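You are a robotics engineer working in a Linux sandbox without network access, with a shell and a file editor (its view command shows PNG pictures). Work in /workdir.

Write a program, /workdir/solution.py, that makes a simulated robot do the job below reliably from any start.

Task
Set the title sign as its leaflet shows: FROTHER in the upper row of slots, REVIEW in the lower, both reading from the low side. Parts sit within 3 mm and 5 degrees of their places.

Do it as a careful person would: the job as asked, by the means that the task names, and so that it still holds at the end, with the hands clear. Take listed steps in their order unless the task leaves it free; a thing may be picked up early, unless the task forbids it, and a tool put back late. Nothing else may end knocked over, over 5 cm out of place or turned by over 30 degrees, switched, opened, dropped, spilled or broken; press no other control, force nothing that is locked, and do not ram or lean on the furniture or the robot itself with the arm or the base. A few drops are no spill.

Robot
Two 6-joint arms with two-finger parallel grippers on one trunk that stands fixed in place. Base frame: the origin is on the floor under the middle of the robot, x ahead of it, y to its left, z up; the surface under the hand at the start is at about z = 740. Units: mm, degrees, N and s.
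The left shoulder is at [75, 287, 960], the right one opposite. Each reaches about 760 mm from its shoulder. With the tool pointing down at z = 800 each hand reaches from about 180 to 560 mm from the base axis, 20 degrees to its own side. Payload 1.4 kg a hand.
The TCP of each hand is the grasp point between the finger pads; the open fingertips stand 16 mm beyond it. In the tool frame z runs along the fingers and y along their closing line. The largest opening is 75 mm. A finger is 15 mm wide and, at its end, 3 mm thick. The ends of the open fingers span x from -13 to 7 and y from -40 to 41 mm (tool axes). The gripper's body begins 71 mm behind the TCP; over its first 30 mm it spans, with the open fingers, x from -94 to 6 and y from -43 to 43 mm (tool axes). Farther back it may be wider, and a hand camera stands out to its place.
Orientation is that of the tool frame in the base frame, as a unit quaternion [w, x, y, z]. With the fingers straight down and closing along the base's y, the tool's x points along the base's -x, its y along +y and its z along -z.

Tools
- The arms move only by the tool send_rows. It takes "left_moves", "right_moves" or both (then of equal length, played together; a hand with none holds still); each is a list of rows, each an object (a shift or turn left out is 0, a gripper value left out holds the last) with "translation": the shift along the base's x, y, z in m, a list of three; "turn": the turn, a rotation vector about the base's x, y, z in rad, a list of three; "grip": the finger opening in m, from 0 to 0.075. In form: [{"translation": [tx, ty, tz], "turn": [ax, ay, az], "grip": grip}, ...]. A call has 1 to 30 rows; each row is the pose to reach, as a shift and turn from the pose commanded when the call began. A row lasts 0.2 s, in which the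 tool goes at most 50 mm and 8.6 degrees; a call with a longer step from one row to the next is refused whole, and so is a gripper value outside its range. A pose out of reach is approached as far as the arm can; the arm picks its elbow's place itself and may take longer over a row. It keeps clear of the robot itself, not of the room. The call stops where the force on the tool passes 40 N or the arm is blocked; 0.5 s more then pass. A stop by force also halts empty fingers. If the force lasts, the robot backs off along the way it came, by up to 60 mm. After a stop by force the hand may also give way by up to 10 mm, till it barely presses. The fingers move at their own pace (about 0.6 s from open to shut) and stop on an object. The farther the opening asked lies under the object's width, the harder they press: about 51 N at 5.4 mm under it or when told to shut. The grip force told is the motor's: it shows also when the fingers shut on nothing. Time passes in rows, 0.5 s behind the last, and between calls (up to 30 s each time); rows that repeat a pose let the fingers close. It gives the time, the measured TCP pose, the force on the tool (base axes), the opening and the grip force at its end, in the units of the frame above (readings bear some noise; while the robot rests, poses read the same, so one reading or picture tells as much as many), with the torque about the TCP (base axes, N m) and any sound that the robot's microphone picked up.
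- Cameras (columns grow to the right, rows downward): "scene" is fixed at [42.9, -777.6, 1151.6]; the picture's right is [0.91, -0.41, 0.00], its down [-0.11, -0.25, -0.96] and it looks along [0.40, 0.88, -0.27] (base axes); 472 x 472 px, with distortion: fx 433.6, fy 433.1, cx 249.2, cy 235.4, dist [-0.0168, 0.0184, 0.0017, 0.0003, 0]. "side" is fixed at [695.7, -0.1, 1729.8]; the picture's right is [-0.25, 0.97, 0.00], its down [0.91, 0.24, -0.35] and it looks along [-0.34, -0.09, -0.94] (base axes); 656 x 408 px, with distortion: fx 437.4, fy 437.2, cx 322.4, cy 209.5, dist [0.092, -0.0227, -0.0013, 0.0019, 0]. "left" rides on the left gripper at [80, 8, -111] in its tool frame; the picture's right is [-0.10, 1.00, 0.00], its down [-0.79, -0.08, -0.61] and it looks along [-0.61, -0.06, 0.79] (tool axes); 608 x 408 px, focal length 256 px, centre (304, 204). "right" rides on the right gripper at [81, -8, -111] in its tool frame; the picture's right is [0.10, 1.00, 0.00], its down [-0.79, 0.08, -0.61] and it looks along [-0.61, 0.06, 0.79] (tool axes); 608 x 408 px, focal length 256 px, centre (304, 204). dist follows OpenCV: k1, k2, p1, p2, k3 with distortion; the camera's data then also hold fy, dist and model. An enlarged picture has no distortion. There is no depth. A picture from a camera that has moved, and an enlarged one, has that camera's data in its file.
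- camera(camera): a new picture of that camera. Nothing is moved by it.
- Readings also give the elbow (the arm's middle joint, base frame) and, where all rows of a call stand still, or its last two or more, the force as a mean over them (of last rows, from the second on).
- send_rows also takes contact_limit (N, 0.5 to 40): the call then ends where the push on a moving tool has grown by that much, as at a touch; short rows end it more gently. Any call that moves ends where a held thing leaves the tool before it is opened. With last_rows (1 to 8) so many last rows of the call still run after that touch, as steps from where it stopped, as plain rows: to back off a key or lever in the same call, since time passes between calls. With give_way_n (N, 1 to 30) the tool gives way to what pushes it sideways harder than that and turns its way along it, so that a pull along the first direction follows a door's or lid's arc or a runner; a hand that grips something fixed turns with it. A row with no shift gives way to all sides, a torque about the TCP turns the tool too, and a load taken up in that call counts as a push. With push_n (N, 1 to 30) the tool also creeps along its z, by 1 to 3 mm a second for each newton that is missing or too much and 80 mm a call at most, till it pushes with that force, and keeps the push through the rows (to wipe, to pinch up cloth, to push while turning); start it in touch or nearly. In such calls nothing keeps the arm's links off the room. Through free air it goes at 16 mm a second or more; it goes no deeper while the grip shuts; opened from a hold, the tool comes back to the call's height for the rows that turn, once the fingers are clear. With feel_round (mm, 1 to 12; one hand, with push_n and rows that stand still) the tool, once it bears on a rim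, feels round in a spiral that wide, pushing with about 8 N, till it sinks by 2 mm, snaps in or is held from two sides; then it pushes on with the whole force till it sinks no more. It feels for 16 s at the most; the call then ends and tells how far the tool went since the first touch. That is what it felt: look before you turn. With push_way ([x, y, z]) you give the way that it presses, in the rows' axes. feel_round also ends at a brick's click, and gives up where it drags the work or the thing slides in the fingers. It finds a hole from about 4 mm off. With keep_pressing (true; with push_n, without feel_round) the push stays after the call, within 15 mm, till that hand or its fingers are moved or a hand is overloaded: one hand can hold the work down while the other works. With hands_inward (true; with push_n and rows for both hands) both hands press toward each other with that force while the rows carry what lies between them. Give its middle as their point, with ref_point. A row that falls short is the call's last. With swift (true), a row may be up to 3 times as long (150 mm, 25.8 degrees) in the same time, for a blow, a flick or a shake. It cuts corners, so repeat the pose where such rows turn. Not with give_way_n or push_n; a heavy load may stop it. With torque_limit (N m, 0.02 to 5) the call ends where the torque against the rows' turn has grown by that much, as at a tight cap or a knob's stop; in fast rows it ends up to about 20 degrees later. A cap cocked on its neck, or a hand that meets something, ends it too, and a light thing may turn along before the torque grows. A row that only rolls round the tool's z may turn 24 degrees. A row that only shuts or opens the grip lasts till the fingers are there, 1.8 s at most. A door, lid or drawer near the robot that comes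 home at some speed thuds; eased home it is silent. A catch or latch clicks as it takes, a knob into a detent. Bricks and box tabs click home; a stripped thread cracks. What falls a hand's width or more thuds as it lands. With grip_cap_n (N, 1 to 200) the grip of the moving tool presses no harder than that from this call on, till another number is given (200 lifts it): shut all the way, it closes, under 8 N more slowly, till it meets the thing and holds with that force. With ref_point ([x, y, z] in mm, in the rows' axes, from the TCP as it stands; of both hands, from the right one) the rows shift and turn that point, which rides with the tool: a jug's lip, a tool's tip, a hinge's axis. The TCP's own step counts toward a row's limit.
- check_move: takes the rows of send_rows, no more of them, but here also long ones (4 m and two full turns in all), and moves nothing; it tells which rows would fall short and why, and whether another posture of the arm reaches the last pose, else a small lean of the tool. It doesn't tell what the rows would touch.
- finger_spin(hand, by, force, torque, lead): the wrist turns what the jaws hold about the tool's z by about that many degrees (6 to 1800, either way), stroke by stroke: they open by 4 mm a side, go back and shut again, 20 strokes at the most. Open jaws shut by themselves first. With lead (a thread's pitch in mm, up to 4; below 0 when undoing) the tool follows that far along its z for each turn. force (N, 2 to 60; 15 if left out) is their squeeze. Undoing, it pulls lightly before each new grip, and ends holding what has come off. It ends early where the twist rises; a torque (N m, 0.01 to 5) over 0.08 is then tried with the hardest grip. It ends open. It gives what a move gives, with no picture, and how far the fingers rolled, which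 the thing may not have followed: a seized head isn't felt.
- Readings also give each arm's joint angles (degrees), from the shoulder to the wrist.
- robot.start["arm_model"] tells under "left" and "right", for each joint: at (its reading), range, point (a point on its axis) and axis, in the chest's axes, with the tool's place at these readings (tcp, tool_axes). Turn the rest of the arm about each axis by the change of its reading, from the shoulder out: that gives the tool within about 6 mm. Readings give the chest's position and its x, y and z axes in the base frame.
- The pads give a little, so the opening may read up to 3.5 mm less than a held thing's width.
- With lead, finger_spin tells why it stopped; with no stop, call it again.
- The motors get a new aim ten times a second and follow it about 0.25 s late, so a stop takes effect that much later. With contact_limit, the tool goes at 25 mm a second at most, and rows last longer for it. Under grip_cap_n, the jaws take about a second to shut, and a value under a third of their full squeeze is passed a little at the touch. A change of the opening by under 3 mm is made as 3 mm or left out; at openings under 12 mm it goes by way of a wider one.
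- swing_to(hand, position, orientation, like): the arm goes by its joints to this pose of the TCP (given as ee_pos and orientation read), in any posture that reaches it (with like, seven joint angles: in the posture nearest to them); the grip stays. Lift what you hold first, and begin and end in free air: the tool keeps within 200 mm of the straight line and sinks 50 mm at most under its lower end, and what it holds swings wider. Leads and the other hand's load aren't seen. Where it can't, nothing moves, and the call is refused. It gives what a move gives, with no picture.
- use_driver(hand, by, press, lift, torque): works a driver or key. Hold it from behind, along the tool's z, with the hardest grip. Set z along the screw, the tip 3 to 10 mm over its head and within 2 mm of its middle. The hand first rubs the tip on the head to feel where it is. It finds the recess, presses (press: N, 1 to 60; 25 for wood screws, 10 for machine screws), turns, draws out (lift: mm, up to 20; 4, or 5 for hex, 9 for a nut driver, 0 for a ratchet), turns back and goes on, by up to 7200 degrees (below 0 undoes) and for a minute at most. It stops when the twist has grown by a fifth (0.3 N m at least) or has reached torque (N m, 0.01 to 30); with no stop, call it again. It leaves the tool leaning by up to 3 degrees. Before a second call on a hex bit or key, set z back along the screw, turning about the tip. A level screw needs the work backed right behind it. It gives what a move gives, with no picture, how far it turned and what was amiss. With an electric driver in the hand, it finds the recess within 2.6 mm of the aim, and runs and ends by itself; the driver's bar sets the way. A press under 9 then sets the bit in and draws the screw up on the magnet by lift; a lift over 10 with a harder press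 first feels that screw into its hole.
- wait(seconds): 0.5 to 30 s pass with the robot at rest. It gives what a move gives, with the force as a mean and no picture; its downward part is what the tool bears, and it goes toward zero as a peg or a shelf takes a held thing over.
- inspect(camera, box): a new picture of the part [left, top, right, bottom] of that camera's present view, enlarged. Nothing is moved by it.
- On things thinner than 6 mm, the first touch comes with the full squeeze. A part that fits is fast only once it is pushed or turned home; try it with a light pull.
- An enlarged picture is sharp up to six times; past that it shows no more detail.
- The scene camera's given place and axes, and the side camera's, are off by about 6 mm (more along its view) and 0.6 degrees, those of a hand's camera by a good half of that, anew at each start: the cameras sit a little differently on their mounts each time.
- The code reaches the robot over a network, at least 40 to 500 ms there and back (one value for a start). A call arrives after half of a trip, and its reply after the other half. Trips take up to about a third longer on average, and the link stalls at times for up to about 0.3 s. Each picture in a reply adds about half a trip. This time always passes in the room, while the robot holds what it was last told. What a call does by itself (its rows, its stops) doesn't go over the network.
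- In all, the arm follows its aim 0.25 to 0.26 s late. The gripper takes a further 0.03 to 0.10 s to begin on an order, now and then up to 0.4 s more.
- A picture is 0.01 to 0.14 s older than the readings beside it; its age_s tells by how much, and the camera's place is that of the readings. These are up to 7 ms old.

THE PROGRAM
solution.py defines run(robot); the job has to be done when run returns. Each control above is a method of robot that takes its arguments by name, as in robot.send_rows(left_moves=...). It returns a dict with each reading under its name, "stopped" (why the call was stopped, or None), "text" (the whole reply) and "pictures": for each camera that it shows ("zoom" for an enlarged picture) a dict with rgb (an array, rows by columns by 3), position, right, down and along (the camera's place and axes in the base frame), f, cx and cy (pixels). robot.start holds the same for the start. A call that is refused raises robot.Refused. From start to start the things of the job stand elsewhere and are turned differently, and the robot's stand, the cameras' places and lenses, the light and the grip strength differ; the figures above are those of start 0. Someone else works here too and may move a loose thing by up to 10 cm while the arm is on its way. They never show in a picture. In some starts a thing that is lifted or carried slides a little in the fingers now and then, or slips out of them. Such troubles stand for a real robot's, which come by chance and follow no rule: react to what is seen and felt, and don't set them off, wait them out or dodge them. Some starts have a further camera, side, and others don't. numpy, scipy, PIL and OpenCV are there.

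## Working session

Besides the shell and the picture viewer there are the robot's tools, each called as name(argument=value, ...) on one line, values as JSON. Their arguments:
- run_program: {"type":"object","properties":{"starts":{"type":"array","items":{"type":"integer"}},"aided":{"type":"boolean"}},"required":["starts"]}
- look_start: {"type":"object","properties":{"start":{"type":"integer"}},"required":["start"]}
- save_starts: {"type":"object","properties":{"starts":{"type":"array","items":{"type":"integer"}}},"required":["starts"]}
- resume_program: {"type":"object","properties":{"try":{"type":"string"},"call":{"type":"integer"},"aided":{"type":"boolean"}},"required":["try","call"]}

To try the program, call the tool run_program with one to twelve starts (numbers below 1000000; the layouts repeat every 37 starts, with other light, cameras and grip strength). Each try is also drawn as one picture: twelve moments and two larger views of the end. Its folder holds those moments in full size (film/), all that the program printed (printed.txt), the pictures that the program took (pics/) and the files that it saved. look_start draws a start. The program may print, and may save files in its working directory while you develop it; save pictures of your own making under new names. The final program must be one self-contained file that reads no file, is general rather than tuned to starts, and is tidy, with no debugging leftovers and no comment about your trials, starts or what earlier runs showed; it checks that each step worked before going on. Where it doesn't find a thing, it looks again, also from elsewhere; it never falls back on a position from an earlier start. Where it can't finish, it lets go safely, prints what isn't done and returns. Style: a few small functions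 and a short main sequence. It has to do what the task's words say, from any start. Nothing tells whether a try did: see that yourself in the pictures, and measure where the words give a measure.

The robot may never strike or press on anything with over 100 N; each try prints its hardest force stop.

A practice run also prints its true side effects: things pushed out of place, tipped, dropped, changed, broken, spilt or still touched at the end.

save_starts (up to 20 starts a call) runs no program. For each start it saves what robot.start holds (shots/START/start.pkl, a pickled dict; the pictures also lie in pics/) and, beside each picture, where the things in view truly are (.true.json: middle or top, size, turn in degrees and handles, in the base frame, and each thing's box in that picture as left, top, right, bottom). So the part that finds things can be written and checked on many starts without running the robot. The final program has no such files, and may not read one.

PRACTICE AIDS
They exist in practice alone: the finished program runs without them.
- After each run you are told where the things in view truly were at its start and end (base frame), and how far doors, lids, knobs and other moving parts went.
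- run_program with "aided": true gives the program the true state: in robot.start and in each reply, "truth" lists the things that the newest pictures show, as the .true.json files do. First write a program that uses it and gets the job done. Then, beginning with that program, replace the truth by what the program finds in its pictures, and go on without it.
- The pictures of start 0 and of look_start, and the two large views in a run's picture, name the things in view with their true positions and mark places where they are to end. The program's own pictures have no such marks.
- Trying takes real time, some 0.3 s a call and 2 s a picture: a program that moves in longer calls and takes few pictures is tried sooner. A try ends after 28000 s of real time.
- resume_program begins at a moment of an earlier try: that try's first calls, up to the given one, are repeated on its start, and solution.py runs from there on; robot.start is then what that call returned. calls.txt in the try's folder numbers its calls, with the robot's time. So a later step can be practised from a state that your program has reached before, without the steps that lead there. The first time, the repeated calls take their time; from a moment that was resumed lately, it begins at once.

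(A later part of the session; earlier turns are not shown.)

run_program(starts=[40,43,45,46,47,50], aided=true)

```text
start 40: the program ran to its end; ended at 668 s after 317 calls; force stops 0; side effects: none; picture: runs/030_start40/film.png
truly, at the start (base frame, mm): stepped sign base middle [557.0, -93.0, 781.0], turned -91.0 degrees; f letter block middle [466.0, -186.0, 771.0], turned 57.0 degrees; r letter block middle [418.0, 72.0, 771.0], turned -72.0 degrees; o letter block middle [422.0, -127.0, 771.0], turned -118.0 degrees; t letter block middle [483.0, 124.0, 771.0], turned 41.0 degrees; h letter block middle [372.0, -173.0, 771.0], turned 118.0 degrees; e letter block middle [271.0, 77.0, 771.0], turned 19.0 degrees; r letter block middle [513.0, -306.0, 771.0], turned 147.0 degrees; r letter block middle [325.0, -251.0, 771.0], turned 80.0 degrees; e letter block middle [318.0, -93.0, 771.0], turned -111.0 degrees; v letter block middle [642.0, -57.0, 771.0], turned -78.0 degrees; i letter block middle [352.0, 99.0, 771.0], turned -124.0 degrees; e letter block middle [369.0, -301.0, 771.0], turned -178.0 degrees; w letter block middle [399.0, -39.0, 771.0], turned 99.0 degrees; orange t-shirt middle [310.0, 445.0, 749.0], its own corners (two of the hem, then the upper outer ends) [[338.0, 461.0, 748.0], [415.0, 539.0, 755.0], [390.0, 221.0, 741.0], [411.0, 512.0, 748.0]], the middle of its top edge [434.0, 476.0, 742.0], 46% lying open; l letter block middle [280.0, -230.0, 771.0], turned -71.0 degrees
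truly, at the end (base frame, mm): stepped sign base middle [557.0, -93.0, 781.0], turned -91.0 degrees; f letter block middle [584.0, 36.0, 842.0], turned -91.0 degrees; r letter block middle [583.0, -7.0, 842.0], turned -92.0 degrees; o letter block middle [582.0, -50.0, 842.0], turned -91.0 degrees; t letter block middle [582.0, -93.0, 842.0], turned 89.0 degrees; h letter block middle [581.0, -136.0, 842.0], turned 89.0 degrees; e letter block middle [580.0, -179.0, 842.0], turned -91.0 degrees; r letter block middle [531.0, 15.0, 782.0], turned -90.0 degrees; r letter block middle [580.0, -223.0, 842.0], turned -91.0 degrees; e letter block middle [529.0, -157.0, 782.0], turned -91.0 degrees; v letter block middle [530.0, -71.0, 782.0], turned -90.0 degrees; i letter block middle [529.0, -115.0, 782.0], turned -91.0 degrees; e letter block middle [530.0, -28.0, 782.0], turned -91.0 degrees; w letter block middle [529.0, -200.0, 782.0], turned 89.0 degrees; address label middle [505.0, -410.0, 815.0], turned -90.0 degrees; tamper box middle [335.0, -375.0, 760.0], turned 0.0 degrees
The sign is set.

start 43: the program ran to its end; ended at 727 s after 309 calls; force stops 0; side effects: none; picture: runs/030_start43/film.png
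truly, at the start (base frame, mm): stepped sign base middle [565.0, -26.0, 781.0], turned -88.0 degrees; f letter block middle [536.0, -222.0, 771.0], turned 54.0 degrees; r letter block middle [432.0, 52.0, 771.0], turned -5.0 degrees; o letter block middle [272.0, 53.0, 771.0], turned 76.0 degrees; t letter block middle [430.0, -338.0, 771.0], turned 133.0 degrees; h letter block middle [418.0, 115.0, 771.0], turned 14.0 degrees; e letter block middle [425.0, -48.0, 771.0], turned 3.0 degrees; r letter block middle [352.0, -37.0, 771.0], turned 24.0 degrees; r letter block middle [369.0, 61.0, 771.0], turned 169.0 degrees; e letter block middle [465.0, -187.0, 771.0], turned -160.0 degrees; v letter block middle [409.0, -176.0, 771.0], turned -86.0 degrees; i letter block middle [297.0, -124.0, 771.0], turned 101.0 degrees; e letter block middle [453.0, -5.0, 771.0], turned 15.0 degrees; w letter block middle [269.0, 113.0, 771.0], turned 167.0 degrees; l letter block middle [280.0, -230.0, 771.0], turned -71.0 degrees; p letter block middle [280.0, -5.0, 771.0], turned -75.0 degrees
truly, at the end (base frame, mm): stepped sign base middle [565.0, -26.0, 781.0], turned -88.0 degrees; f letter block middle [585.0, 104.0, 842.0], turned -88.0 degrees; r letter block middle [595.0, -154.0, 842.0], turned -87.0 degrees; o letter block middle [588.0, 18.0, 842.0], turned -88.0 degrees; t letter block middle [590.0, -25.0, 842.0], turned 92.0 degrees; h letter block middle [591.0, -68.0, 842.0], turned -88.0 degrees; e letter block middle [593.0, -111.0, 842.0], turned -89.0 degrees; r letter block middle [534.0, 80.0, 782.0], turned -88.0 degrees; r letter block middle [586.0, 60.0, 842.0], turned -88.0 degrees; e letter block middle [541.0, -92.0, 782.0], turned -88.0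 degrees; v letter block middle [537.0, -5.0, 782.0], turned -89.0 degrees; i letter block middle [539.0, -48.0, 782.0], turned 92.0 degrees; e letter block middle [535.0, 38.0, 782.0], turned -88.0 degrees; w letter block middle [542.0, -135.0, 782.0], turned 92.0 degrees; address label middle [505.0, -410.0, 815.0], turned -90.0 degrees; tamper box middle [335.0, -375.0, 760.0], turned 0.0 degrees
The sign is set.

start 45: the program ran to its end; ended at 935 s after 367 calls; force stops 0; side effects: none; picture: runs/030_start45/film.png
truly, at the start (base frame, mm): stepped sign base middle [590.0, -187.0, 781.0], turned -89.0 degrees; f letter block middle [678.0, -393.0, 771.0], turned 70.0 degrees; r letter block middle [462.0, -219.0, 771.0], turned -83.0 degrees; o letter block middle [381.0, -57.0, 771.0], turned 88.0 degrees; t letter block middle [446.0, -43.0, 771.0], turned -107.0 degrees; h letter block middle [298.0, -39.0, 771.0], turned 120.0 degrees; e letter block middle [379.0, -149.0, 771.0], turned -109.0 degrees; r letter block middle [340.0, -250.0, 771.0], turned -87.0 degrees; r letter block middle [500.0, -97.0, 771.0], turned 125.0 degrees; e letter block middle [685.0, -61.0, 771.0], turned 90.0 degrees; v letter block middle [490.0, -340.0, 771.0], turned -53.0 degrees; i letter block middle [429.0, -356.0, 771.0], turned 34.0 degrees; e letter block middle [706.0, -228.0, 771.0], turned -109.0 degrees; w letter block middle [394.0, -299.0, 771.0], turned 11.0 degrees; p letter block middle [330.0, -105.0, 771.0], turned -75.0 degrees; l letter block middle [330.0, -330.0, 771.0], turned -71.0 degrees
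truly, at the end (base frame, mm): stepped sign base middle [589.0, -187.0, 781.0], turned -89.0 degrees; f letter block middle [612.0, -57.0, 842.0], turned -90.0 degrees; r letter block middle [613.0, -101.0, 842.0], turned -90.0 degrees; o letter block middle [614.0, -144.0, 842.0], turned 91.0 degrees; t letter block middle [614.0, -186.0, 842.0], turned -89.0 degrees; h letter block middle [614.0, -230.0, 842.0], turned 91.0 degrees; e letter block middle [561.0, -123.0, 782.0], turned -90.0 degrees; r letter block middle [561.0, -80.0, 782.0], turned -89.0 degrees; r letter block middle [616.0, -316.0, 842.0], turned -89.0 degrees; e letter block middle [563.0, -252.0, 782.0], turned -89.0 degrees; v letter block middle [562.0, -166.0, 782.0], turned -89.0 degrees; i letter block middle [563.0, -209.0, 782.0], turned 91.0 degrees; e letter block middle [615.0, -273.0, 842.0], turned -89.0 degrees; w letter block middle [564.0, -295.0, 782.0], turned 91.0 degrees; l letter block middle [330.0, -330.0, 771.0], turned -71.0 degrees; orange t-shirt middle [360.0, 345.0, 749.0], its own corners (two of the hem, then the upper outer ends) [[388.0, 360.0, 748.0], [466.0, 439.0, 755.0], [440.0, 120.0, 741.0], [461.0, 412.0, 748.0]], the middle of its top edge [484.0, 375.0, 742.0], 46% lying open
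The sign is set.

start 46: the program ran to its end; ended at 780 s after 319 calls; force stops 0; side effects: none; picture: runs/030_start46/film.png
truly, at the start (base frame, mm): stepped sign base middle [567.0, -90.0, 781.0], turned -88.0 degrees; f letter block middle [370.0, -217.0, 771.0], turned 144.0 degrees; r letter block middle [362.0, -16.0, 771.0], turned 33.0 degrees; o letter block middle [367.0, 61.0, 771.0], turned 31.0 degrees; t letter block middle [424.0, -161.0, 771.0], turned 137.0 degrees; h letter block middle [616.0, 163.0, 771.0], turned 61.0 degrees; e letter block middle [426.0, -84.0, 771.0], turned -13.0 degrees; r letter block middle [477.0, -5.0, 771.0], turned -171.0 degrees; r letter block middle [457.0, -235.0, 771.0], turned -118.0 degrees; e letter block middle [476.0, 136.0, 771.0], turned -44.0 degrees; v letter block middle [293.0, -265.0, 771.0], turned -178.0 degrees; i letter block middle [368.0, -147.0, 771.0], turned -41.0 degrees; e letter block middle [412.0, 180.0, 771.0], turned 8.0 degrees; w letter block middle [274.0, -27.0, 771.0], turned 105.0 degrees; p letter block middle [280.0, 45.0, 771.0], turned -75.0 degrees; capsule sleeve middle [345.0, -415.0, 760.0], turned 0.0 degrees
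truly, at the end (base frame, mm): stepped sign base middle [566.0, -90.0, 781.0], turned -88.0 degrees; f letter block middle [586.0, 39.0, 842.0], turned -88.0 degrees; r letter block middle [535.0, 16.0, 782.0], turned -86.0 degrees; o letter block middle [589.0, -46.0, 842.0], turned -87.0 degrees; t letter block middle [591.0, -89.0, 842.0], turned 92.0 degrees; h letter block middle [593.0, -132.0, 842.0], turned -88.0 degrees; e letter block middle [595.0, -175.0, 842.0], turned -88.0 degrees; r letter block middle [588.0, -3.0, 842.0], turned -88.0 degrees; r letter block middle [597.0, -218.0, 842.0], turned -88.0 degrees; e letter block middle [536.0, -27.0, 782.0], turned -88.0 degrees; v letter block middle [539.0, -70.0, 782.0], turned -88.0 degrees; i letter block middle [540.0, -113.0, 782.0], turned -88.0 degrees; e letter block middle [542.0, -156.0, 782.0], turned -88.0 degrees; w letter block middle [544.0, -199.0, 782.0], turned 91.0 degrees; address label middle [505.0, -360.0, 815.0], turned -90.0 degrees; tamper box middle [335.0, -325.0, 760.0], turned 0.0 degrees
truly, parts that move: brown carton left bottom flap turns from 90 (shut) to 0 (open) degrees: 0 at the start, 0 to 0 on the way, 0 at the end
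The sign is set.

start 47: the program ran to its end; ended at 703 s after 314 calls; force stops 0; side effects: none; picture: runs/030_start47/film.png
truly, at the start (base frame, mm): stepped sign base middle [540.0, -30.0, 781.0], turned -90.0 degrees; f letter block middle [397.0, -180.0, 771.0], turned 60.0 degrees; r letter block middle [468.0, 168.0, 771.0], turned 77.0 degrees; o letter block middle [352.0, 4.0, 771.0], turned 19.0 degrees; t letter block middle [517.0, -230.0, 771.0], turned 42.0 degrees; h letter block middle [405.0, 65.0, 771.0], turned 18.0 degrees; e letter block middle [393.0, 113.0, 771.0], turned 159.0 degrees; r letter block middle [632.0, -56.0, 771.0], turned 130.0 degrees; r letter block middle [386.0, -51.0, 771.0], turned 167.0 degrees; e letter block middle [300.0, -96.0, 771.0], turned -154.0 degrees; v letter block middle [334.0, -177.0, 771.0], turned 52.0 degrees; i letter block middle [447.0, -31.0, 771.0], turned 137.0 degrees; e letter block middle [418.0, -127.0, 771.0], turned 19.0 degrees; w letter block middle [283.0, 134.0, 771.0], turned -2.0 degrees; p letter block middle [280.0, 45.0, 771.0], turned -75.0 degrees; l letter block middle [280.0, -180.0, 771.0], turned -71.0 degrees
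truly, at the end (base frame, mm): stepped sign base middle [540.0, -30.0, 781.0], turned -90.0 degrees; f letter block middle [564.0, 99.0, 842.0], turned -90.0 degrees; r letter block middle [513.0, 77.0, 782.0], turned -90.0 degrees; o letter block middle [564.0, 13.0, 842.0], turned -90.0 degrees; t letter block middle [565.0, -30.0, 842.0], turned 90.0 degrees; h letter block middle [565.0, -73.0, 842.0], turned -90.0 degrees; e letter block middle [512.0, -95.0, 782.0], turned -90.0 degrees; r letter block middle [564.0, -160.0, 842.0], turned -90.0 degrees; r letter block middle [565.0, 56.0, 842.0], turned -90.0 degrees; e letter block middle [512.0, 34.0, 782.0], turned -90.0 degrees; v letter block middle [512.0, -9.0, 782.0], turned 90.0 degrees; i letter block middle [513.0, -51.0, 782.0], turned 90.0 degrees; e letter block middle [565.0, -117.0, 842.0], turned -90.0 degrees; w letter block middle [513.0, -138.0, 782.0], turned -90.0 degrees; address label middle [505.0, -360.0, 815.0], turned -90.0 degrees; tamper box middle [335.0, -325.0, 760.0], turned 0.0 degrees
The sign is set.

start 50: the program ran to its end; ended at 793 s after 323 calls; force stops 0; side effects: none; picture: runs/030_start50/film.png
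truly, at the start (base frame, mm): stepped sign base middle [490.0, -30.0, 781.0], turned -90.0 degrees; f letter block middle [263.0, 155.0, 771.0], turned -177.0 degrees; r letter block middle [376.0, 33.0, 771.0], turned 115.0 degrees; o letter block middle [319.0, 154.0, 771.0], turned 127.0 degrees; t letter block middle [208.0, -9.0, 771.0], turned -111.0 degrees; h letter block middle [260.0, 113.0, 771.0], turned -172.0 degrees; e letter block middle [369.0, 160.0, 771.0], turned 108.0 degrees; r letter block middle [331.0, -139.0, 771.0], turned -103.0 degrees; r letter block middle [404.0, -99.0, 771.0], turned 113.0 degrees; e letter block middle [277.0, -65.0, 771.0], turned 159.0 degrees; v letter block middle [596.0, 40.0, 771.0], turned -70.0 degrees; i letter block middle [296.0, -198.0, 771.0], turned -157.0 degrees; e letter block middle [591.0, -49.0, 771.0], turned 24.0 degrees; w letter block middle [352.0, -40.0, 771.0], turned -108.0 degrees; p letter block middle [230.0, 45.0, 771.0], turned -75.0 degrees; l letter block middle [230.0, -180.0, 771.0], turned -71.0 degrees
truly, at the end (base frame, mm): stepped sign base middle [490.0, -30.0, 781.0], turned -90.0 degrees; f letter block middle [515.0, 99.0, 842.0], turned -90.0 degrees; r letter block middle [463.0, 77.0, 782.0], turned -90.0 degrees; o letter block middle [515.0, 13.0, 842.0], turned 90.0 degrees; t letter block middle [515.0, -30.0, 842.0], turned 89.0 degrees; h letter block middle [515.0, -73.0, 842.0], turned 90.0 degrees; e letter block middle [463.0, -95.0, 782.0], turned -91.0 degrees; r letter block middle [515.0, 55.0, 842.0], turned -90.0 degrees; r letter block middle [515.0, -159.0, 842.0], turned -90.0 degrees; e letter block middle [462.0, 34.0, 782.0], turned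 -90.0 degrees; v letter block middle [463.0, -9.0, 782.0], turned 90.0 degrees; i letter block middle [462.0, -52.0, 782.0], turned -90.0 degrees; e letter block middle [515.0, -116.0, 842.0], turned -90.0 degrees; w letter block middle [463.0, -138.0, 782.0], turned -90.0 degrees; address label middle [455.0, -360.0, 815.0], turned -90.0 degrees; label feeder middle [481.0, -360.0, 777.0], turned -90.0 degrees
The sign is set.
```

```bash
cd /workdir && ls && cat final.sh mk.sh && wc -l src/* && ls runs | tail -10
```

```text
__pycache__
bak
cache
cal.pkl
cal12.pkl
core.py
dev.py
ed.py
fall.py
final.sh
fing.pkl
holds
kin.py
letters.pkl
lib0.py
lib7.py
looks
mk.sh
mock.py
mock2.py
mounts.pkl
o0
o1
pics
plot.py
rec.py
reg.pkl
replay.py
runs
sh.py
shots
sim.py
solution.py
src
start0
t1.py
t10.py
t11.py
t12.py
t13.py
t14.py
t15.py
t16.py
t17.py
t18.py
t18b.py
t19.py
t2.py
t20.py
t21.py
t22.py
t23.py
t24.py
t25.py
t26.py
t27.py
t28.py
t29.py
t3.py
t30.py
t31.py
t32.py
t33.py
t34.py
t35.py
t36.py
t37.py
t38.py
t39.py
t4.py
t40.py
t41.py
t42.py
t43.py
t44.py
t45.py
t46.py
t47.py
t48.py
t49.py
t5.py
t50.py
t51.py
t52.py
t53.py
t54.py
t55.py
t6.py
t60.py
t61.py
t62.py
t63.py
t64.py
t65.py
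t66.py
t7.py
t70.pkl
t70.py
t71.py
t72.py
t73.py
t74.pkl
t74.py
t75.py
t76.py
t77.py
t77_0.pkl
t77_1.pkl
t78.py
t79.py
t79_0.pkl
t79_1.pkl
t8.py
t80.py
t9.py
v
vis0.py
#!/bin/sh
cd /workdir/src && cat [a-z]_*.py | grep -v '#DBG$' | sed 's/^def main(robot):/def run(robot):/' > ../solution.py
#!/bin/sh
# usage: mk.sh [dev parts]
cd /workdir/src && cat [a-z]_*.py "$@" > ../solution.py
   117 src/a_arm.py
   156 src/b_shapes.py
   150 src/c_sight.py
   165 src/d_arm.py
    13 src/dev_chk.py
    42 src/dev_common.py
    21 src/dev_dither.py
    31 src/dev_drop.py
    36 src/dev_ins.py
    18 src/dev_lag.py
    15 src/dev_stair.py
    59 src/dev_survey.py
    41 src/dev_survey2.py
    17 src/dev_try1.py
    95 src/e_survey.py
    63 src/f_room.py
   225 src/g_letters.py
   151 src/h_survey.py
   146 src/i_plan.py
   359 src/j_work.py
   115 src/k_main.py
  2035 total
029_start39
029_start44
029_start49
029_start51
030_start40
030_start43
030_start45
030_start46
030_start47
030_start50
```

```bash
cd /workdir && ./final.sh && awk 'length>120' solution.py; python3 -c "import solution; print('ok')"; sed -n 1,620p solution.py
```

```text
ok
"""Sets the title sign: FROTHER in the upper row of slots, REVIEW in the lower.

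Poses are 4 x 4 matrices in mm. A letter's frame has x along its reading direction, y toward its
back and z up from its sole; the sign base's frame is laid out the same way.
"""
import itertools
from collections import Counter

import cv2
import numpy as np
from numpy.linalg import inv, norm
from scipy import ndimage
from scipy.optimize import least_squares, linear_sum_assignment
from scipy.sparse import csr_array
from scipy.sparse.csgraph import dijkstra
from scipy.spatial import ConvexHull, KDTree
from scipy.spatial.transform import Rotation

TABLE = 740.0
CORNER, CELLS = np.array([60.0, -600.0]), (1200, 780)  # the map of the table: its origin, its size in mm (y, x)


class Trouble(Exception):
    """A step could not be done or did not work."""


# ---------------------------------------------------------------- poses

def shift(x=0.0, y=0.0, z=0.0):
    pose = np.eye(4)
    pose[:3, 3] = x, y, z
    return pose


def twist(six):
    """The pose of a shift (mm) and a rotation vector (rad)."""
    pose = shift(*six[:3])
    pose[:3, :3] = cv2.Rodrigues(np.array(six[3:], float))[0]
    return pose


def untwist(pose):
    return np.r_[pose[:3, 3], Rotation.from_matrix(pose[:3, :3]).as_rotvec()]


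def turn(x=0.0, y=0.0, z=0.0):
    return twist(np.radians([0, 0, 0, x, y, z]))


def standing(x, y, yaw):
    return shift(x, y, TABLE) @ turn(z=yaw)


def stands(pose):
    return pose[2, 2] > 0.98


def on_base(pose):
    return stands(pose) and pose[2, 3] > TABLE + 8


def heading(pose):
    return np.degrees(np.arctan2(pose[1, 0], pose[0, 0]))


def apply(pose, points):
    return points @ np.swapaxes(pose[..., :3, :3], -1, -2) + pose[..., None, :3, 3]


def blend(a, b, parts):
    """The poses on the straight way from a (left out) to b."""
    step = untwist(inv(a) @ b)
    return [a @ twist(step * (i + 1) / parts) for i in range(parts)]


def pointing(position, azimuth, tilt):
    """A tool pose that points `tilt` degrees off straight down, toward `azimuth`."""
    return shift(*position) @ turn(z=azimuth) @ turn(y=180 - tilt)


# ---------------------------------------------------------------- kinematics
# Joints, in degrees: pan, shoulder, elbow bend, wrist pitch, wrist yaw, roll.

UPPER_ARM, FOREARM, WRIST, CRANK, SHOULDER_OUT = 264.0, 252.2, 74.0, 13.76, 20.0
WRIST_TO_TCP = np.array([44.0, 0.0, 166.3])
LOWEST = np.array([-120, -45, 0, -88, -88, -118])
HIGHEST = np.array([120, 118, 150, 88, 88, 118])


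def forward(shoulder, q):
    upper, fore, hand = np.radians(np.cumsum([q[1], q[2], q[3] + CRANK]))
    out, up = np.array([UPPER_ARM, FOREARM, WRIST]) @ [[np.sin(a), np.cos(a)] for a in (upper, fore, hand)]
    wrist = shift(*shoulder) @ turn(z=q[0]) @ shift(SHOULDER_OUT + out, 0, up)
    return wrist @ turn(y=np.degrees(hand)) @ turn(x=q[4]) @ turn(z=q[5]) @ shift(*WRIST_TO_TCP)


def inverse(shoulder, poses):
    """Joints for one pose or a stack of them; the elbow bend is negative out of reach."""
    axes = poses[..., :3, :3]
    x, y, z = np.moveaxis(poses[..., :3, 3] - axes @ WRIST_TO_TCP - shoulder, -1, 0)
    pan = np.arctan2(y, x)
    cos, sin = np.cos(pan)[..., None], np.sin(pan)[..., None]
    out, across = cos * axes[..., 0, :] + sin * axes[..., 1, :], cos * axes[..., 1, :] - sin * axes[..., 0, :]
    hand = np.arctan2(out[..., 2], axes[..., 2, 2]) % (2 * np.pi)
    r, h = np.hypot(x, y) - SHOULDER_OUT - WRIST * np.sin(hand), z - WRIST * np.cos(hand)
    cos_bend = (r * r + h * h - UPPER_ARM ** 2 - FOREARM ** 2) / (2 * UPPER_ARM * FOREARM)
    bend = np.arccos(np.clip(cos_bend, -1, 1))
    upper = np.arctan2(r, h) - np.arctan2(FOREARM * np.sin(bend), UPPER_ARM + FOREARM * np.cos(bend))
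    q = [pan, upper, bend - np.sqrt(2 * np.maximum(cos_bend - 1, 0)), hand - upper - bend - np.radians(CRANK),
         -np.arcsin(np.clip(across[..., 2], -1, 1)), np.arctan2(across[..., 0], across[..., 1])]
    return np.degrees(np.stack(q, -1))


def slack(q):
    """Degrees left before a joint's end, a straight elbow or a folded wrist."""
    keep_off = np.array([0, 0, 16, 0, 12, 0])
    return np.minimum(q - LOWEST - keep_off, HIGHEST - keep_off - q).min(-1)


# ---------------------------------------------------------------- shapes

def lattice(*axes):
    return np.array(list(itertools.product(*axes)), float)


def box(x0, x1, y0, y1, z0, z1):
    return lattice((x0, x1), (y0, y1), (z0, z1))


class Shape:
    """A union of convex pieces, with points `spacing` apart along its sharp edges."""

    def __init__(self, pieces, spacing):
        self.pieces, self.corners = pieces, np.vstack(pieces)
        self.middle = (self.corners.min(0) + self.corners.max(0)) / 2
        self.radius = norm(self.corners - self.middle, axis=1).max()
        hulls = [ConvexHull(piece) for piece in pieces]
        faces = [np.unique(hull.equations.round(5) + 0.0, axis=0) for hull in hulls]
        self.planes = np.array([np.resize(f, (max(map(len, faces)), 4)) for f in faces], np.float32)
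        samples = []
        for hull in hulls:
            for (i, k), j in np.ndenumerate(hull.neighbors):
                one, other = hull.equations[[i, j], :3]
                if j > i and one @ other < 0.95:
                    a, b = hull.points[np.delete(hull.simplices[i], k)]
                    count = max(1, round(norm(b - a) / spacing))
                    samples += [(a + (b - a) * (n + 0.5) / count, (b - a) / norm(b - a), one, other)
                                for n in range(count)]
        points, ways, one, other = np.array(samples).transpose(1, 0, 2)
        cos = (one * other).sum(1, keepdims=True)
        outer = np.all([self.gap(points + 0.05 * a - 0.2 * (b - cos * a) / np.sqrt(1 - cos * cos)) > 0
                        for a, b in ((one, other), (other, one))], axis=0)
        self.points, self.ways, self.faces = points[outer], ways[outer], np.array([one[outer], other[outer]])
        self.creases = (cos[outer, 0] < 0.8) & (self.faces[..., 2].min(0) < 0.5)

    def facing(self, eye):
        """Points and directions of the contours and creases that are turned toward the eye."""
        one, other = ((eye - self.points) * self.faces).sum(2) > 0
        chosen = (one != other) | one & self.creases
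        return self.points[chosen], self.ways[chosen]

    def heights(self, points):
        heights = self.planes[..., :3].reshape(-1, 3) @ points.astype(np.float32).T
        return heights.reshape(*self.planes.shape[:2], -1) + self.planes[..., 3:]

    def gap(self, points):
        """How far each point lies outside (a lower bound; negative inside)."""
        return self.heights(points).max(1).min(0)

    def hides(self, points, eye):
        ways = (eye - points) / norm(eye - points, axis=1, keepdims=True)
        hidden = norm(np.cross(self.middle - points, ways), axis=1) < self.radius
        if hidden.any():
            near, far = self.heights((points + 0.4 * ways)[hidden]), self.heights(eye[None])
            part = near / (near - far + 1e-9)
            enter = np.where(near > 0, np.where(far > 0, 2, part), 0).max(1)
            hidden[hidden] = (enter < np.where((near <= 0) & (far > 0), part, 1).min(1)).any(0)
        return hidden


def letter_shapes():
    def stroke(*corners):
        return np.array([[x, y, FOOT_HEIGHT + z] for x, z in corners for y in (-6, 6)], float)

    def bar(x0, x1, z0, z1):
        return stroke((x0, z0), (x1, z0), (x1, z1), (x0, z1))

    def slant(top, bottom, width, height=46):
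        return stroke((top, height), (top + width, height), (bottom + width, 0), (bottom, 0))

    def bow(x, z, radius, first):
        angles = np.radians(np.arange(first, first + 181, 30))
        return [stroke(*[(x + r * np.cos(a), z + r * np.sin(a)) for a in pair for r in (radius, radius - 8)])
                for pair in zip(angles, angles[1:])]

    def mirrored(*strokes):
        return [s * [side, 1, 1] for s in strokes for side in (1, -1)]

    stem, sole = bar(-16, -8, 0, 46), bar(-8, 16, 0, 8)
    f = [stem, bar(-8, 16, 38, 46), bar(-8, 11, 19, 27)]
    p = [stem, bar(-8, 2, 38, 46), bar(-8, 2, 18, 26), *bow(2, 32, 14, -90)]
    glyphs = dict(F=f, E=f + [sole], P=p, R=p + [slant(-3.7, 7, 9, 21)], L=[stem, sole],
                  T=[bar(-16, 16, 38, 46), bar(-4, 4, 0, 38)], H=mirrored(stem) + [bar(-8, 8, 19, 27)],
                  I=[bar(-10, 10, 0, 8), bar(-4, 4, 8, 38), bar(-10, 10, 38, 46)],
                  O=bow(0, 30, 16, 0) + bow(0, 16, 16, 180) + mirrored(bar(8, 16, 16, 30)),
                  V=mirrored(slant(-16, -5.1, 8.1)), W=mirrored(slant(-17.5, -11, 6.1), slant(-3.05, -9.75, 6.1, 34)),
                  foot=[])
    return {name: Shape([FOOT] + strokes, 2.5) for name, strokes in glyphs.items()}


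def base_shape():
    def wall(x0, x1, y0, y1, top, bevels):
        crown = np.array([x0, x1, y0, y1]) + 0.9 * np.array(bevels)
        return np.vstack([box(x0, x1, y0, y1, top - SLOT_DEPTH, top - 0.9), box(*crown, top, top)])

    pieces = []
    for (word, y, top), (y0, y1) in zip(ROWS, ((5, 45), (-45, 5))):
        xs = [-156, *[slot_x(word, i) + half for i in range(len(word)) for half in (-18.2, 18.2)], 156]
        pieces += [box(-156, 156, y0, y1, 1.7, top - SLOT_DEPTH), wall(-156, 156, y0, y - 9.7, top, (0, 0, 0, -1)),
                   wall(-156, 156, y + 9.7, y1, top, (0, 0, 1, 0))]
        pieces += [wall(a, b, y0, y1, top, (a > -156, -1 * (b < 156), 0, 0)) for a, b in zip(xs[::2], xs[1::2])]
    return Shape(pieces, 5)


def slot_x(word, index):
    return 43 * (index - (len(word) - 1) / 2)


def slot(base, place):
    """The pose of a letter that sits in that place of the base."""
    word, y, top = ROWS[place[0]]
    return base.pose @ shift(slot_x(word, place[1]), y, top - SLOT_DEPTH)


def wanted(place):
    return ROWS[place[0]][0][place[1]]


def finger_shape(side):
    sections = [(-5.7, 5.6, 0.15, 2.7, 16), (-18, 6.2, 0.15, 5.4, 1), (-27.6, 6.6, 0.6, 7.2, -10),
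                (-36.8, 7.4, 1.1, 10.6, -20), (-45, 8, 1.4, 18.4, -35), (-66, 11, 2, 29, -71)]
    rings = [box(x0, x1, side * y0, side * y1, z, z) for x0, x1, y0, y1, z in sections]
    return Shape([np.vstack(pair) for pair in zip(rings, rings[1:])], 2)


ROWS = [("FROTHER", 25, 82), ("REVIEW", -27, 22)]  # word, y of its slots, height of its step
PLACES = [(row, index) for row, (word, _, _) in enumerate(ROWS) for index in range(len(word))]
SLOT_DEPTH, FOOT_HEIGHT, LETTER_HEIGHT = 12, 16, 62
FOOT = box(-17.5, 17.5, -9, 9, 0.3, FOOT_HEIGHT)
SHAPES = dict(letter_shapes(), base=base_shape(), left=finger_shape(1), right=finger_shape(-1),
              palm=Shape([box(-94, 12, -48, 48, -160, -71)], 10))


class Thing:
    def __init__(self, name, pose):
        self.name, self.shape, self.pose = name, SHAPES[name], pose


def moved(move, things):
    return [Thing(thing.name, move @ thing.pose) for thing in things]


def corners(thing):
    return apply(thing.pose, thing.shape.corners)


def middle(thing):
    return apply(thing.pose, thing.shape.middle[None])[0]


def gripper(tool, opening):
    return [Thing("left", tool @ shift(y=opening / 2)), Thing("right", tool @ shift(y=-opening / 2)),
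            Thing("palm", tool)]


# ---------------------------------------------------------------- fitting shapes to pictures

class View:
    """A picture, where it was taken from, and the gripper's parts that stand in it."""

    def __init__(self, picture, pose, hand=()):
        self.rgb, self.pose, self.focal = picture["rgb"], pose, picture["f"]
        self.centre = np.array([picture["cx"], picture["cy"]]) - 0.5
        self.hand = [(part.name, inv(pose) @ part.pose) for part in hand]
        smooth = cv2.GaussianBlur(self.rgb.astype(np.float32), (0, 0), 0.8)
        light = 8 * (cv2.blur(smooth.mean(2), (21, 21))[..., None] + 20)
        self.slopes = [np.int16(5000 * cv2.Sobel(smooth, -1, *order) / light) for order in ((1, 0), (0, 1))]
        self.grain = np.median(norm(self.slopes[0][::4, ::4] / 5000, axis=2))

    def pixels(self, points):
        local = apply(inv(self.pose), points)
        return local[..., :2] / np.maximum(local[..., 2:], 1) * self.focal + self.centre

    def flatten(self, image, height, cell=1):
        """The image laid on the map of the table at that height (0 where it doesn't reach)."""
        lens = np.array([[self.focal, 0, self.centre[0]], [0, self.focal, self.centre[1]], [0, 0, 1]])
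        plane = np.array([[cell, 0, CORNER[0]], [0, cell, CORNER[1]], [0, 0, TABLE + height], [0, 0, 1]])
        rows, columns = (np.arange(count // cell, dtype=np.float32) for count in CELLS)
        x, y, depth = (columns * a + rows[:, None] * b + c
                       for a, b, c in (lens @ inv(self.pose)[:3] @ plane).astype(np.float32))
        depth = np.maximum(depth, 1e-3)
        return cv2.remap(image, x / depth, y / depth, cv2.INTER_LINEAR)

    def shows(self, points, others):
        pixels = self.pixels(points)
        shown = ((pixels > 2) & (pixels < np.array(self.rgb.shape[1::-1]) - 3)).all(1)
        for thing in [*others, *[Thing(name, self.pose @ pose) for name, pose in self.hand]]:
            if shown.any():
                into = inv(thing.pose)
                shown[shown] = ~thing.shape.hides(apply(into, points[shown]), (into @ self.pose)[:3, 3])
        return shown


def camera_pose(picture):
    u, _, v = np.linalg.svd(np.column_stack([picture["right"], picture["down"], picture["along"]]))
    pose = shift(*picture["position"])
    pose[:3, :3] = u @ v
    return pose


def sample(image, pixels):
    grid = pixels.astype(np.float32).reshape(len(pixels), -1, 2)
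    values = cv2.remap(image, grid, None, cv2.INTER_LINEAR, borderMode=cv2.BORDER_REPLICATE)
    return values.reshape(*pixels.shape[:-1], *image.shape[2:])


def outline(view, thing, others=()):
    """Points on the thing's visible edges, their pixels, and the edges' normals in the picture."""
    points, ways = thing.shape.facing((inv(thing.pose) @ view.pose)[:3, 3])
    points, ahead = apply(thing.pose, points), apply(thing.pose, points + ways)
    shown = view.shows(points, [thing] + [t for t in others if t is not thing])
    pixels = view.pixels(points[shown])
    ways = view.pixels(ahead[shown]) - pixels
    return points[shown], pixels, ways[:, ::-1] * [1, -1] / norm(ways, axis=1, keepdims=True)


def edges_across(view, pixels, normals, reach):
    """Offsets (px) and strengths (0 to 1) of the picture's edges along each normal."""
    steps, ways = np.arange(-reach - 1, reach + 2), normals[:, ::-1] * [1, -1]
    lines = pixels[:, None] + steps[:, None] * normals[:, None]
    grid = lines[:, :, None] + [[-1.5], [0], [1.5]] * ways[:, None, None]
    slope_x, slope_y = (sample(slope, grid).mean(2, np.float32) / 5000 for slope in view.slopes)
    across, along = (norm(slope_x * d[:, None, :1] + slope_y * d[:, None, 1:], axis=2) for d in (normals, ways))
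    before, here, after = across[:, :-2], across[:, 1:-1], across[:, 2:]
    contrast = np.maximum(here - 1.5 * along[:, 1:-1] - view.grain, 0) * ((here > before) & (here >= after))
    nudge = np.clip((before - after) / (2 * (before - 2 * here + after) - 1e-9), -0.5, 0.5)
    return steps[1:-1] + nudge, contrast / (contrast + 0.02)


def edge_terms(view, thing, others, pivot, reach):
    """For each outline point: nearby edges, and its motion (px) per twist of the thing about the pivot."""
    points, pixels, normals = outline(view, thing, others)
    if not len(points):
        return np.zeros((0, 2 * reach + 1)), np.zeros((0, 2 * reach + 1)), np.zeros((0, 6))
    local = apply(inv(view.pose), points)
    pull = np.c_[normals, -(normals * local[:, :2]).sum(1) / local[:, 2]] * view.focal / local[:, 2:]
    pull = pull @ (inv(pivot) @ view.pose)[:3, :3].T
    return *edges_across(view, pixels, normals, reach), np.c_[pull, np.cross(apply(inv(pivot), points), pull)]


class Fit:
    """Moves things rigidly together till their outlines lie on the pictures' edges; they stay unchanged.

    `spread` tells how far (mm, degrees) they may be off in the first one's frame. `move` is the
    motion found, `pose` the first one's new pose, and `support` the mean strength of the edges met.
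    """

    def __init__(self, views, things, spread, reaches=(8, 5, 3), others=()):
        prior = np.diag(np.r_[spread[:3], np.radians(spread[3:])] ** -2.0)
        self.move, self.pose = np.eye(4), things[0].pose
        others = [thing for thing in others if thing not in things]
        for reach in reaches:
            placed = moved(self.move, things)
            terms = [edge_terms(view, thing, placed + others, self.pose, reach) for view in views for thing in placed]
            offsets, strengths, motion = map(np.concatenate, zip(*terms))
            so_far, step = untwist(inv(things[0].pose) @ self.pose), np.zeros(6)
            for width in np.geomspace(reach / 2, max(reach / 5, 0.7), 6):
                weights = strengths * np.exp(-0.5 * ((offsets - (motion @ step)[:, None]) / width) ** 2)
                weights /= (weights.sum(1, keepdims=True) + 0.15) * (2 * width) ** 2
                self.certainty = motion.T * weights.sum(1) @ motion
                step = np.linalg.solve(self.certainty + prior, motion.T @ (weights * offsets).sum(1) - prior @ so_far)
            self.pose = self.pose @ twist(step)
            self.move = self.pose @ inv(things[0].pose)
        met = (strengths * np.exp(-0.5 * (offsets - (motion @ step)[:, None]) ** 2)).max(1)
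        self.count, self.support = len(met), met.sum() / (len(met) + 10)


def edge_maps(rgb, shrink):
    """Reduced maps, one for each of eight directions, that stand out where the picture has such edges."""
    small = cv2.resize(np.log(rgb + np.float32(20)), None, fx=1 / shrink, fy=1 / shrink, interpolation=cv2.INTER_AREA)
    slope_x, slope_y = cv2.Sobel(small, -1, 1, 0) / 8, cv2.Sobel(small, -1, 0, 1) / 8
    maps = []
    for angle in np.arange(8, dtype=np.float32) * np.float32(np.pi / 8):
        across, along = (norm(slope_x * np.cos(a) + slope_y * np.sin(a), axis=2) for a in (angle, angle + np.pi / 2))
        contrast = np.maximum(across - 1.5 * along, 0)
        strength = contrast / (contrast + 0.03)
        maps.append(cv2.GaussianBlur(strength, (0, 0), 0.8) - cv2.GaussianBlur(strength, (0, 0), 5))
    return np.array(maps)


def direction_bins(normals):
    return np.round(np.arctan2(normals[:, 1], normals[:, 0]) * 8 / np.pi).astype(int) % 8


def rough_moves(views, things, degrees):
    """Motions of the things that may make up for a camera aimed that far off, the likeliest first."""
    camera, shrink = views[0].pose, max(2, round(views[0].focal / 170))
    span = int(views[0].focal * np.radians(degrees) / shrink)
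    maps = [np.pad(edge_maps(view.rgb, shrink), ((0, 0), (span, span + 1), (span, span + 1))) for view in views]
    ray = (inv(camera) @ things[0].pose)[:3, 3]
    ray, found = ray / norm(ray), []
    for roll, depth in itertools.product(np.radians(degrees) * np.linspace(-0.5, 0.5, 5), (-12, 0, 12)):
        change = twist(np.r_[depth * ray, roll * ray])
        votes = np.zeros((2 * span + 1, 2 * span + 1), np.float32)
        for (view, edges), thing in itertools.product(zip(views, maps), moved(camera @ change @ inv(camera), things)):
            _, pixels, normals = outline(view, thing)
            for (x, y), direction in zip(((pixels + 0.5) / shrink).astype(int), direction_bins(normals)):
                votes += edges[direction, y:y + 2 * span + 1, x:x + 2 * span + 1]
        y, x = np.unravel_index(votes.argmax(), votes.shape)
        aim = ray + np.array([x - span, y - span, 0]) * shrink * ray[2] / views[0].focal
        swing = twist(np.r_[0, 0, 0, np.cross(ray, aim / norm(aim))])
        found.append((votes.max(), camera @ swing @ change @ inv(camera)))
    return [move for _, move in sorted(found, key=lambda pair: -pair[0])]


# ---------------------------------------------------------------- the arms

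# A sway that dies out leaves each joint in the middle of its friction and play; NOD sways only up and down.
SWAY, NOD = np.array([0.6, 0.9, 0.3, 0.4, 0.4, 0.4]), np.array([0, 0.9, 0.3, 0.4, 0, 0])
DYING = (-1.5, 1.25, -1, 0.75, -0.5, 0.25, 0)
PICTURE = np.array([608, 408])
TRAVEL = 975  # height of the TCP at which a hanging letter clears the full sign


class Arm:
    """An arm with its camera. Poses are true ones as far as `calibrate` has found the arm's errors."""

    def __init__(self, robot, name):
        self.robot, self.name, self.side = robot, name, 1 if name == "left" else -1
        self.shoulder = np.array([60.0, 300.0 * self.side, 0.0]) + robot.start["chest position"]
        self.errors = np.zeros(12)  # joint offsets, shift of the shoulder, turn of the camera about the TCP
        self.drift = np.eye(4)  # what a close look has shown to be left of them at this posture
        self.knows_fingers = False
        self.held, self.hold = None, None  # the letter in the hand, and the tool's pose in its frame
        self.target, self.shunned = None, []  # where the tool was last sent, and where that went wrong
        self.upset = False
        self.read(robot.start)
        self.aim = self.joints
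        self.full = robot.start["pictures"][name]
        self.mount = inv(forward(self.shoulder, self.joints)) @ camera_pose(self.full)
        self.rest = inverse(self.shoulder, pointing([380, 360 * self.side, 1090], 10 * self.side, 40))

    def read(self, reply):
        angles = np.delete(reply[self.name + "_joint angles"], 2) - [0, 0, CRANK, 0, 90, 0]
        self.joints = angles * [-self.side, 1, 1, 1, -self.side, -self.side]
        self.opening = reply[self.name + "_gripper_width"]

    def pose_at(self, joints, errors=None):
        errors = self.errors if errors is None else errors
        return self.drift @ forward(self.shoulder + errors[6:9], joints + errors[:6])

    def camera_at(self, joints, errors=None):
        errors = self.errors if errors is None else errors
        return self.pose_at(joints, errors) @ turn(*errors[9:]) @ self.mount

    @property
    def pose(self):
        return self.pose_at(self.joints)

    def solve(self, poses):
        return inverse(self.shoulder + self.errors[6:9], inv(self.drift) @ poses) - self.errors[:6]

    def slack(self, poses):
        return slack(self.solve(poses))

    def spaced(self, path, start, step):
        """The path with joint positions added, so that the tool moves `step` mm and 7 degrees at most between them."""
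        aims = []
        for a, b in zip([start, *path], path):
            fine = [forward(self.shoulder, a + (b - a) * part) for part in np.linspace(0, 1, 9)]
            moves = np.array([untwist(inv(p) @ q) for p, q in zip(fine, fine[1:])])
            count = int(8 * max(norm(moves[:, :3], axis=1).max() / step, norm(moves[:, 3:], axis=1).max() / 0.13)) + 1
            aims += [a + (b - a) * (i + 1) / count for i in range(count)]
        return aims

    def rows(self, aims, grip):
        start = forward(self.shoulder, self.aim)
        return [dict(translation=list((pose - start)[:3, 3] / 1000), turn=list(untwist(pose @ inv(start))[3:]),
                     **({} if grip is None else dict(grip=grip / 1000)))
                for pose in (forward(self.shoulder, aim) for aim in aims)]

    def shun(self):
        """Notes that the arm's last errand went wrong."""
        if self.target is not None:
            self.shunned.append(self.target)
        self.target, self.upset = None, True

    def regain(self):
        """After a stop the commanded pose is unknown, so lift the hand and command a known one."""
        self.lift()
        pose = forward(self.shoulder, self.aim)
        x, y, z, w = Rotation.from_matrix(pose[:3, :3]).as_quat()
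        self.read(self.robot.swing_to(hand=self.name, position=list(pose[:3, 3]), orientation=[w, x, y, z]))
        self.upset = False

    def drive(self, path, grip=None):
        path = np.clip(path + path[-1:], LOWEST + [2, 2, 5, 2, 2, 2], HIGHEST - 2)
        play({self: self.spaced(path, self.aim, 42)}, grip)

    def line(self, start, goal, step):
        """Joint positions along a straight way, `step` mm apart."""
        path = self.solve(np.array(blend(start, goal, int(distance(start, goal) / step) + 1)))
        if slack(path).min() < -9:
            raise Trouble(f"the {self.name} arm can't reach")
        return list(path)

    def glide(self, goal, step=12, sway=None, by=None):
        """Moves straight to the goal, after settling at the pose `by` if there is one."""
        start, path = self.pose_at(self.aim), []
        if by is not None:
            start, path = by, settled(self.line(start, by, 15), SWAY)
        self.drive(settled(path + self.line(start, goal, step), sway))

    def grip(self, opening):
        self.drive([self.aim], min(opening, 75))

    def above(self, pose, height):
        """The pose raised by `height`, and leant outward as far as it takes to stay in reach."""
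        out = pose[:3, 3] - self.shoulder
        axis = np.array([out[1], -out[0], 0]) / norm(out[:2])
        poses = np.array([shift(*pose[:3, 3] + [0, 0, height]) @ turn(*lean * axis) @ shift(*-pose[:3, 3]) @ pose
                          for lean in range(0, 41, 2)])
        return poses[np.minimum(self.slack(poses), 1).argmax()]

    def column(self, pose, height, level=TRAVEL):
        """Joint positions on the way down from that level to `height` over the pose."""
        return [self.solve(self.above(pose, h)) for h in [*np.arange(level - pose[2, 3], height + 15, -40), height]]

    def way_up(self):
        path = self.column(self.pose, 20)[::-1] if self.pose[2, 3] < TRAVEL - 25 else [self.aim]
        self.drift = np.eye(4)
        return path

    def travel(self, pose, height, grip=None):
        self.target = pose
        self.drive(settled(self.way_up() + self.column(pose, height), SWAY), grip)

    def lift(self):
        self.drive(self.way_up())

    def park(self):
        self.target = None
        if abs(self.joints - self.rest).max() > 5:
            self.drive(self.way_up() + [self.rest])

    def look(self, points=None, area=None):
        """An enlarged view of the points, or of an area of the full picture."""
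        camera = self.camera_at(self.joints)
        if area is None:
            local = apply(inv(camera), points)
            pixels = local[:, :2] / np.maximum(local[:, 2:], 20) * self.full["f"] + PICTURE / 2
            size = PICTURE * np.clip((np.ptp(pixels, axis=0) / PICTURE).max() + 0.06, 0.25, 1)
            corner = np.clip((pixels.min(0) + pixels.max(0) - size) / 2, 0, PICTURE - size)
            area = [*corner, *corner + size]
        picture = self.robot.inspect(camera=self.name, box=[int(n) for n in area])["pictures"]["zoom"]
        return View(picture, camera, gripper(camera @ inv(self.mount), self.opening))


def play(paths, grip=None):
    """Moves one arm, or both in step, through joint positions."""
    arms = list(paths)
    for first in range(0, len(paths[arms[0]]), 30):
        parts = {arm: path[first:first + 30] for arm, path in paths.items()}
        reply = arms[0].robot.send_rows(**{arm.name + "_moves": arm.rows(parts[arm], grip) for arm in arms})
        fault = reply["stopped"] or "out of reach" in reply["text"] and "out of reach"
        for arm in arms:
            arm.read(reply)
            arm.aim = arm.joints if fault else parts[arm][-1]
        if fault:
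            raise Trouble(f"a move ended early: {fault}")


def settled(path, sway):
    return path if sway is None else path + [path[-1] + part * sway for part in DYING]


def distance(a, b):
    return norm((a - b)[:3, 3])


# ---------------------------------------------------------------- finding the base, calibrating the arms

def base_guesses(views, cell=3, span=60):
    """Poses at which the base's level edges match the pictures of one camera, the likeliest first."""
    levels, maps = np.array([0, ROWS[1][2], ROWS[0][2]]), []
    for level in levels:
        cover = sum(view.flatten(np.ones(view.rgb.shape[:2], np.float32), level) for view in views)
        flat = sum(view.flatten(view.rgb.astype(np.float32), level) for view in views) / (cover[..., None] + 1e-3)
        inside = cv2.erode(cv2.resize(np.minimum(cover, 1), None, fx=1 / cell, fy=1 / cell), np.ones((5, 5)))
        maps.append(np.pad(edge_maps(flat, cell) * inside, ((0, 0), (span, span), (span, span))))
    shape, (rows, columns), found = SHAPES["base"], np.array(CELLS) // cell, []
    for yaw in np.arange(0, 360, 2):
        eye = (inv(standing(550, 0, yaw)) @ views[0].pose)[:3, 3]
        points, ways = (a[::2] for a in shape.facing(eye))
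        off = abs(points[:, 2:] - levels)
        keep = (off.min(1) < 0.5) & ~shape.hides(points, eye)
        spots = np.round(apply(turn(z=yaw), points[keep])[:, :2] / cell).astype(int) + span
        directions, votes = direction_bins(apply(turn(z=yaw + 90), ways[keep])), np.zeros((rows, columns), np.float32)
        for level, direction, (x, y) in zip(off[keep].argmin(1), directions, spots):
            votes += maps[level][direction, y:y + rows, x:x + columns]
        y, x = np.unravel_index(votes.argmax(), votes.shape)
        found.append((votes.max(), standing(*CORNER + cell * np.array([x, y]) + 1, yaw)))
    return [pose for _, pose in sorted(found, key=lambda pair: -pair[0])]


def best(fits):
    return max(fits, key=lambda fit: fit.support * fit.count ** 0.5)


def upright(pose):
```

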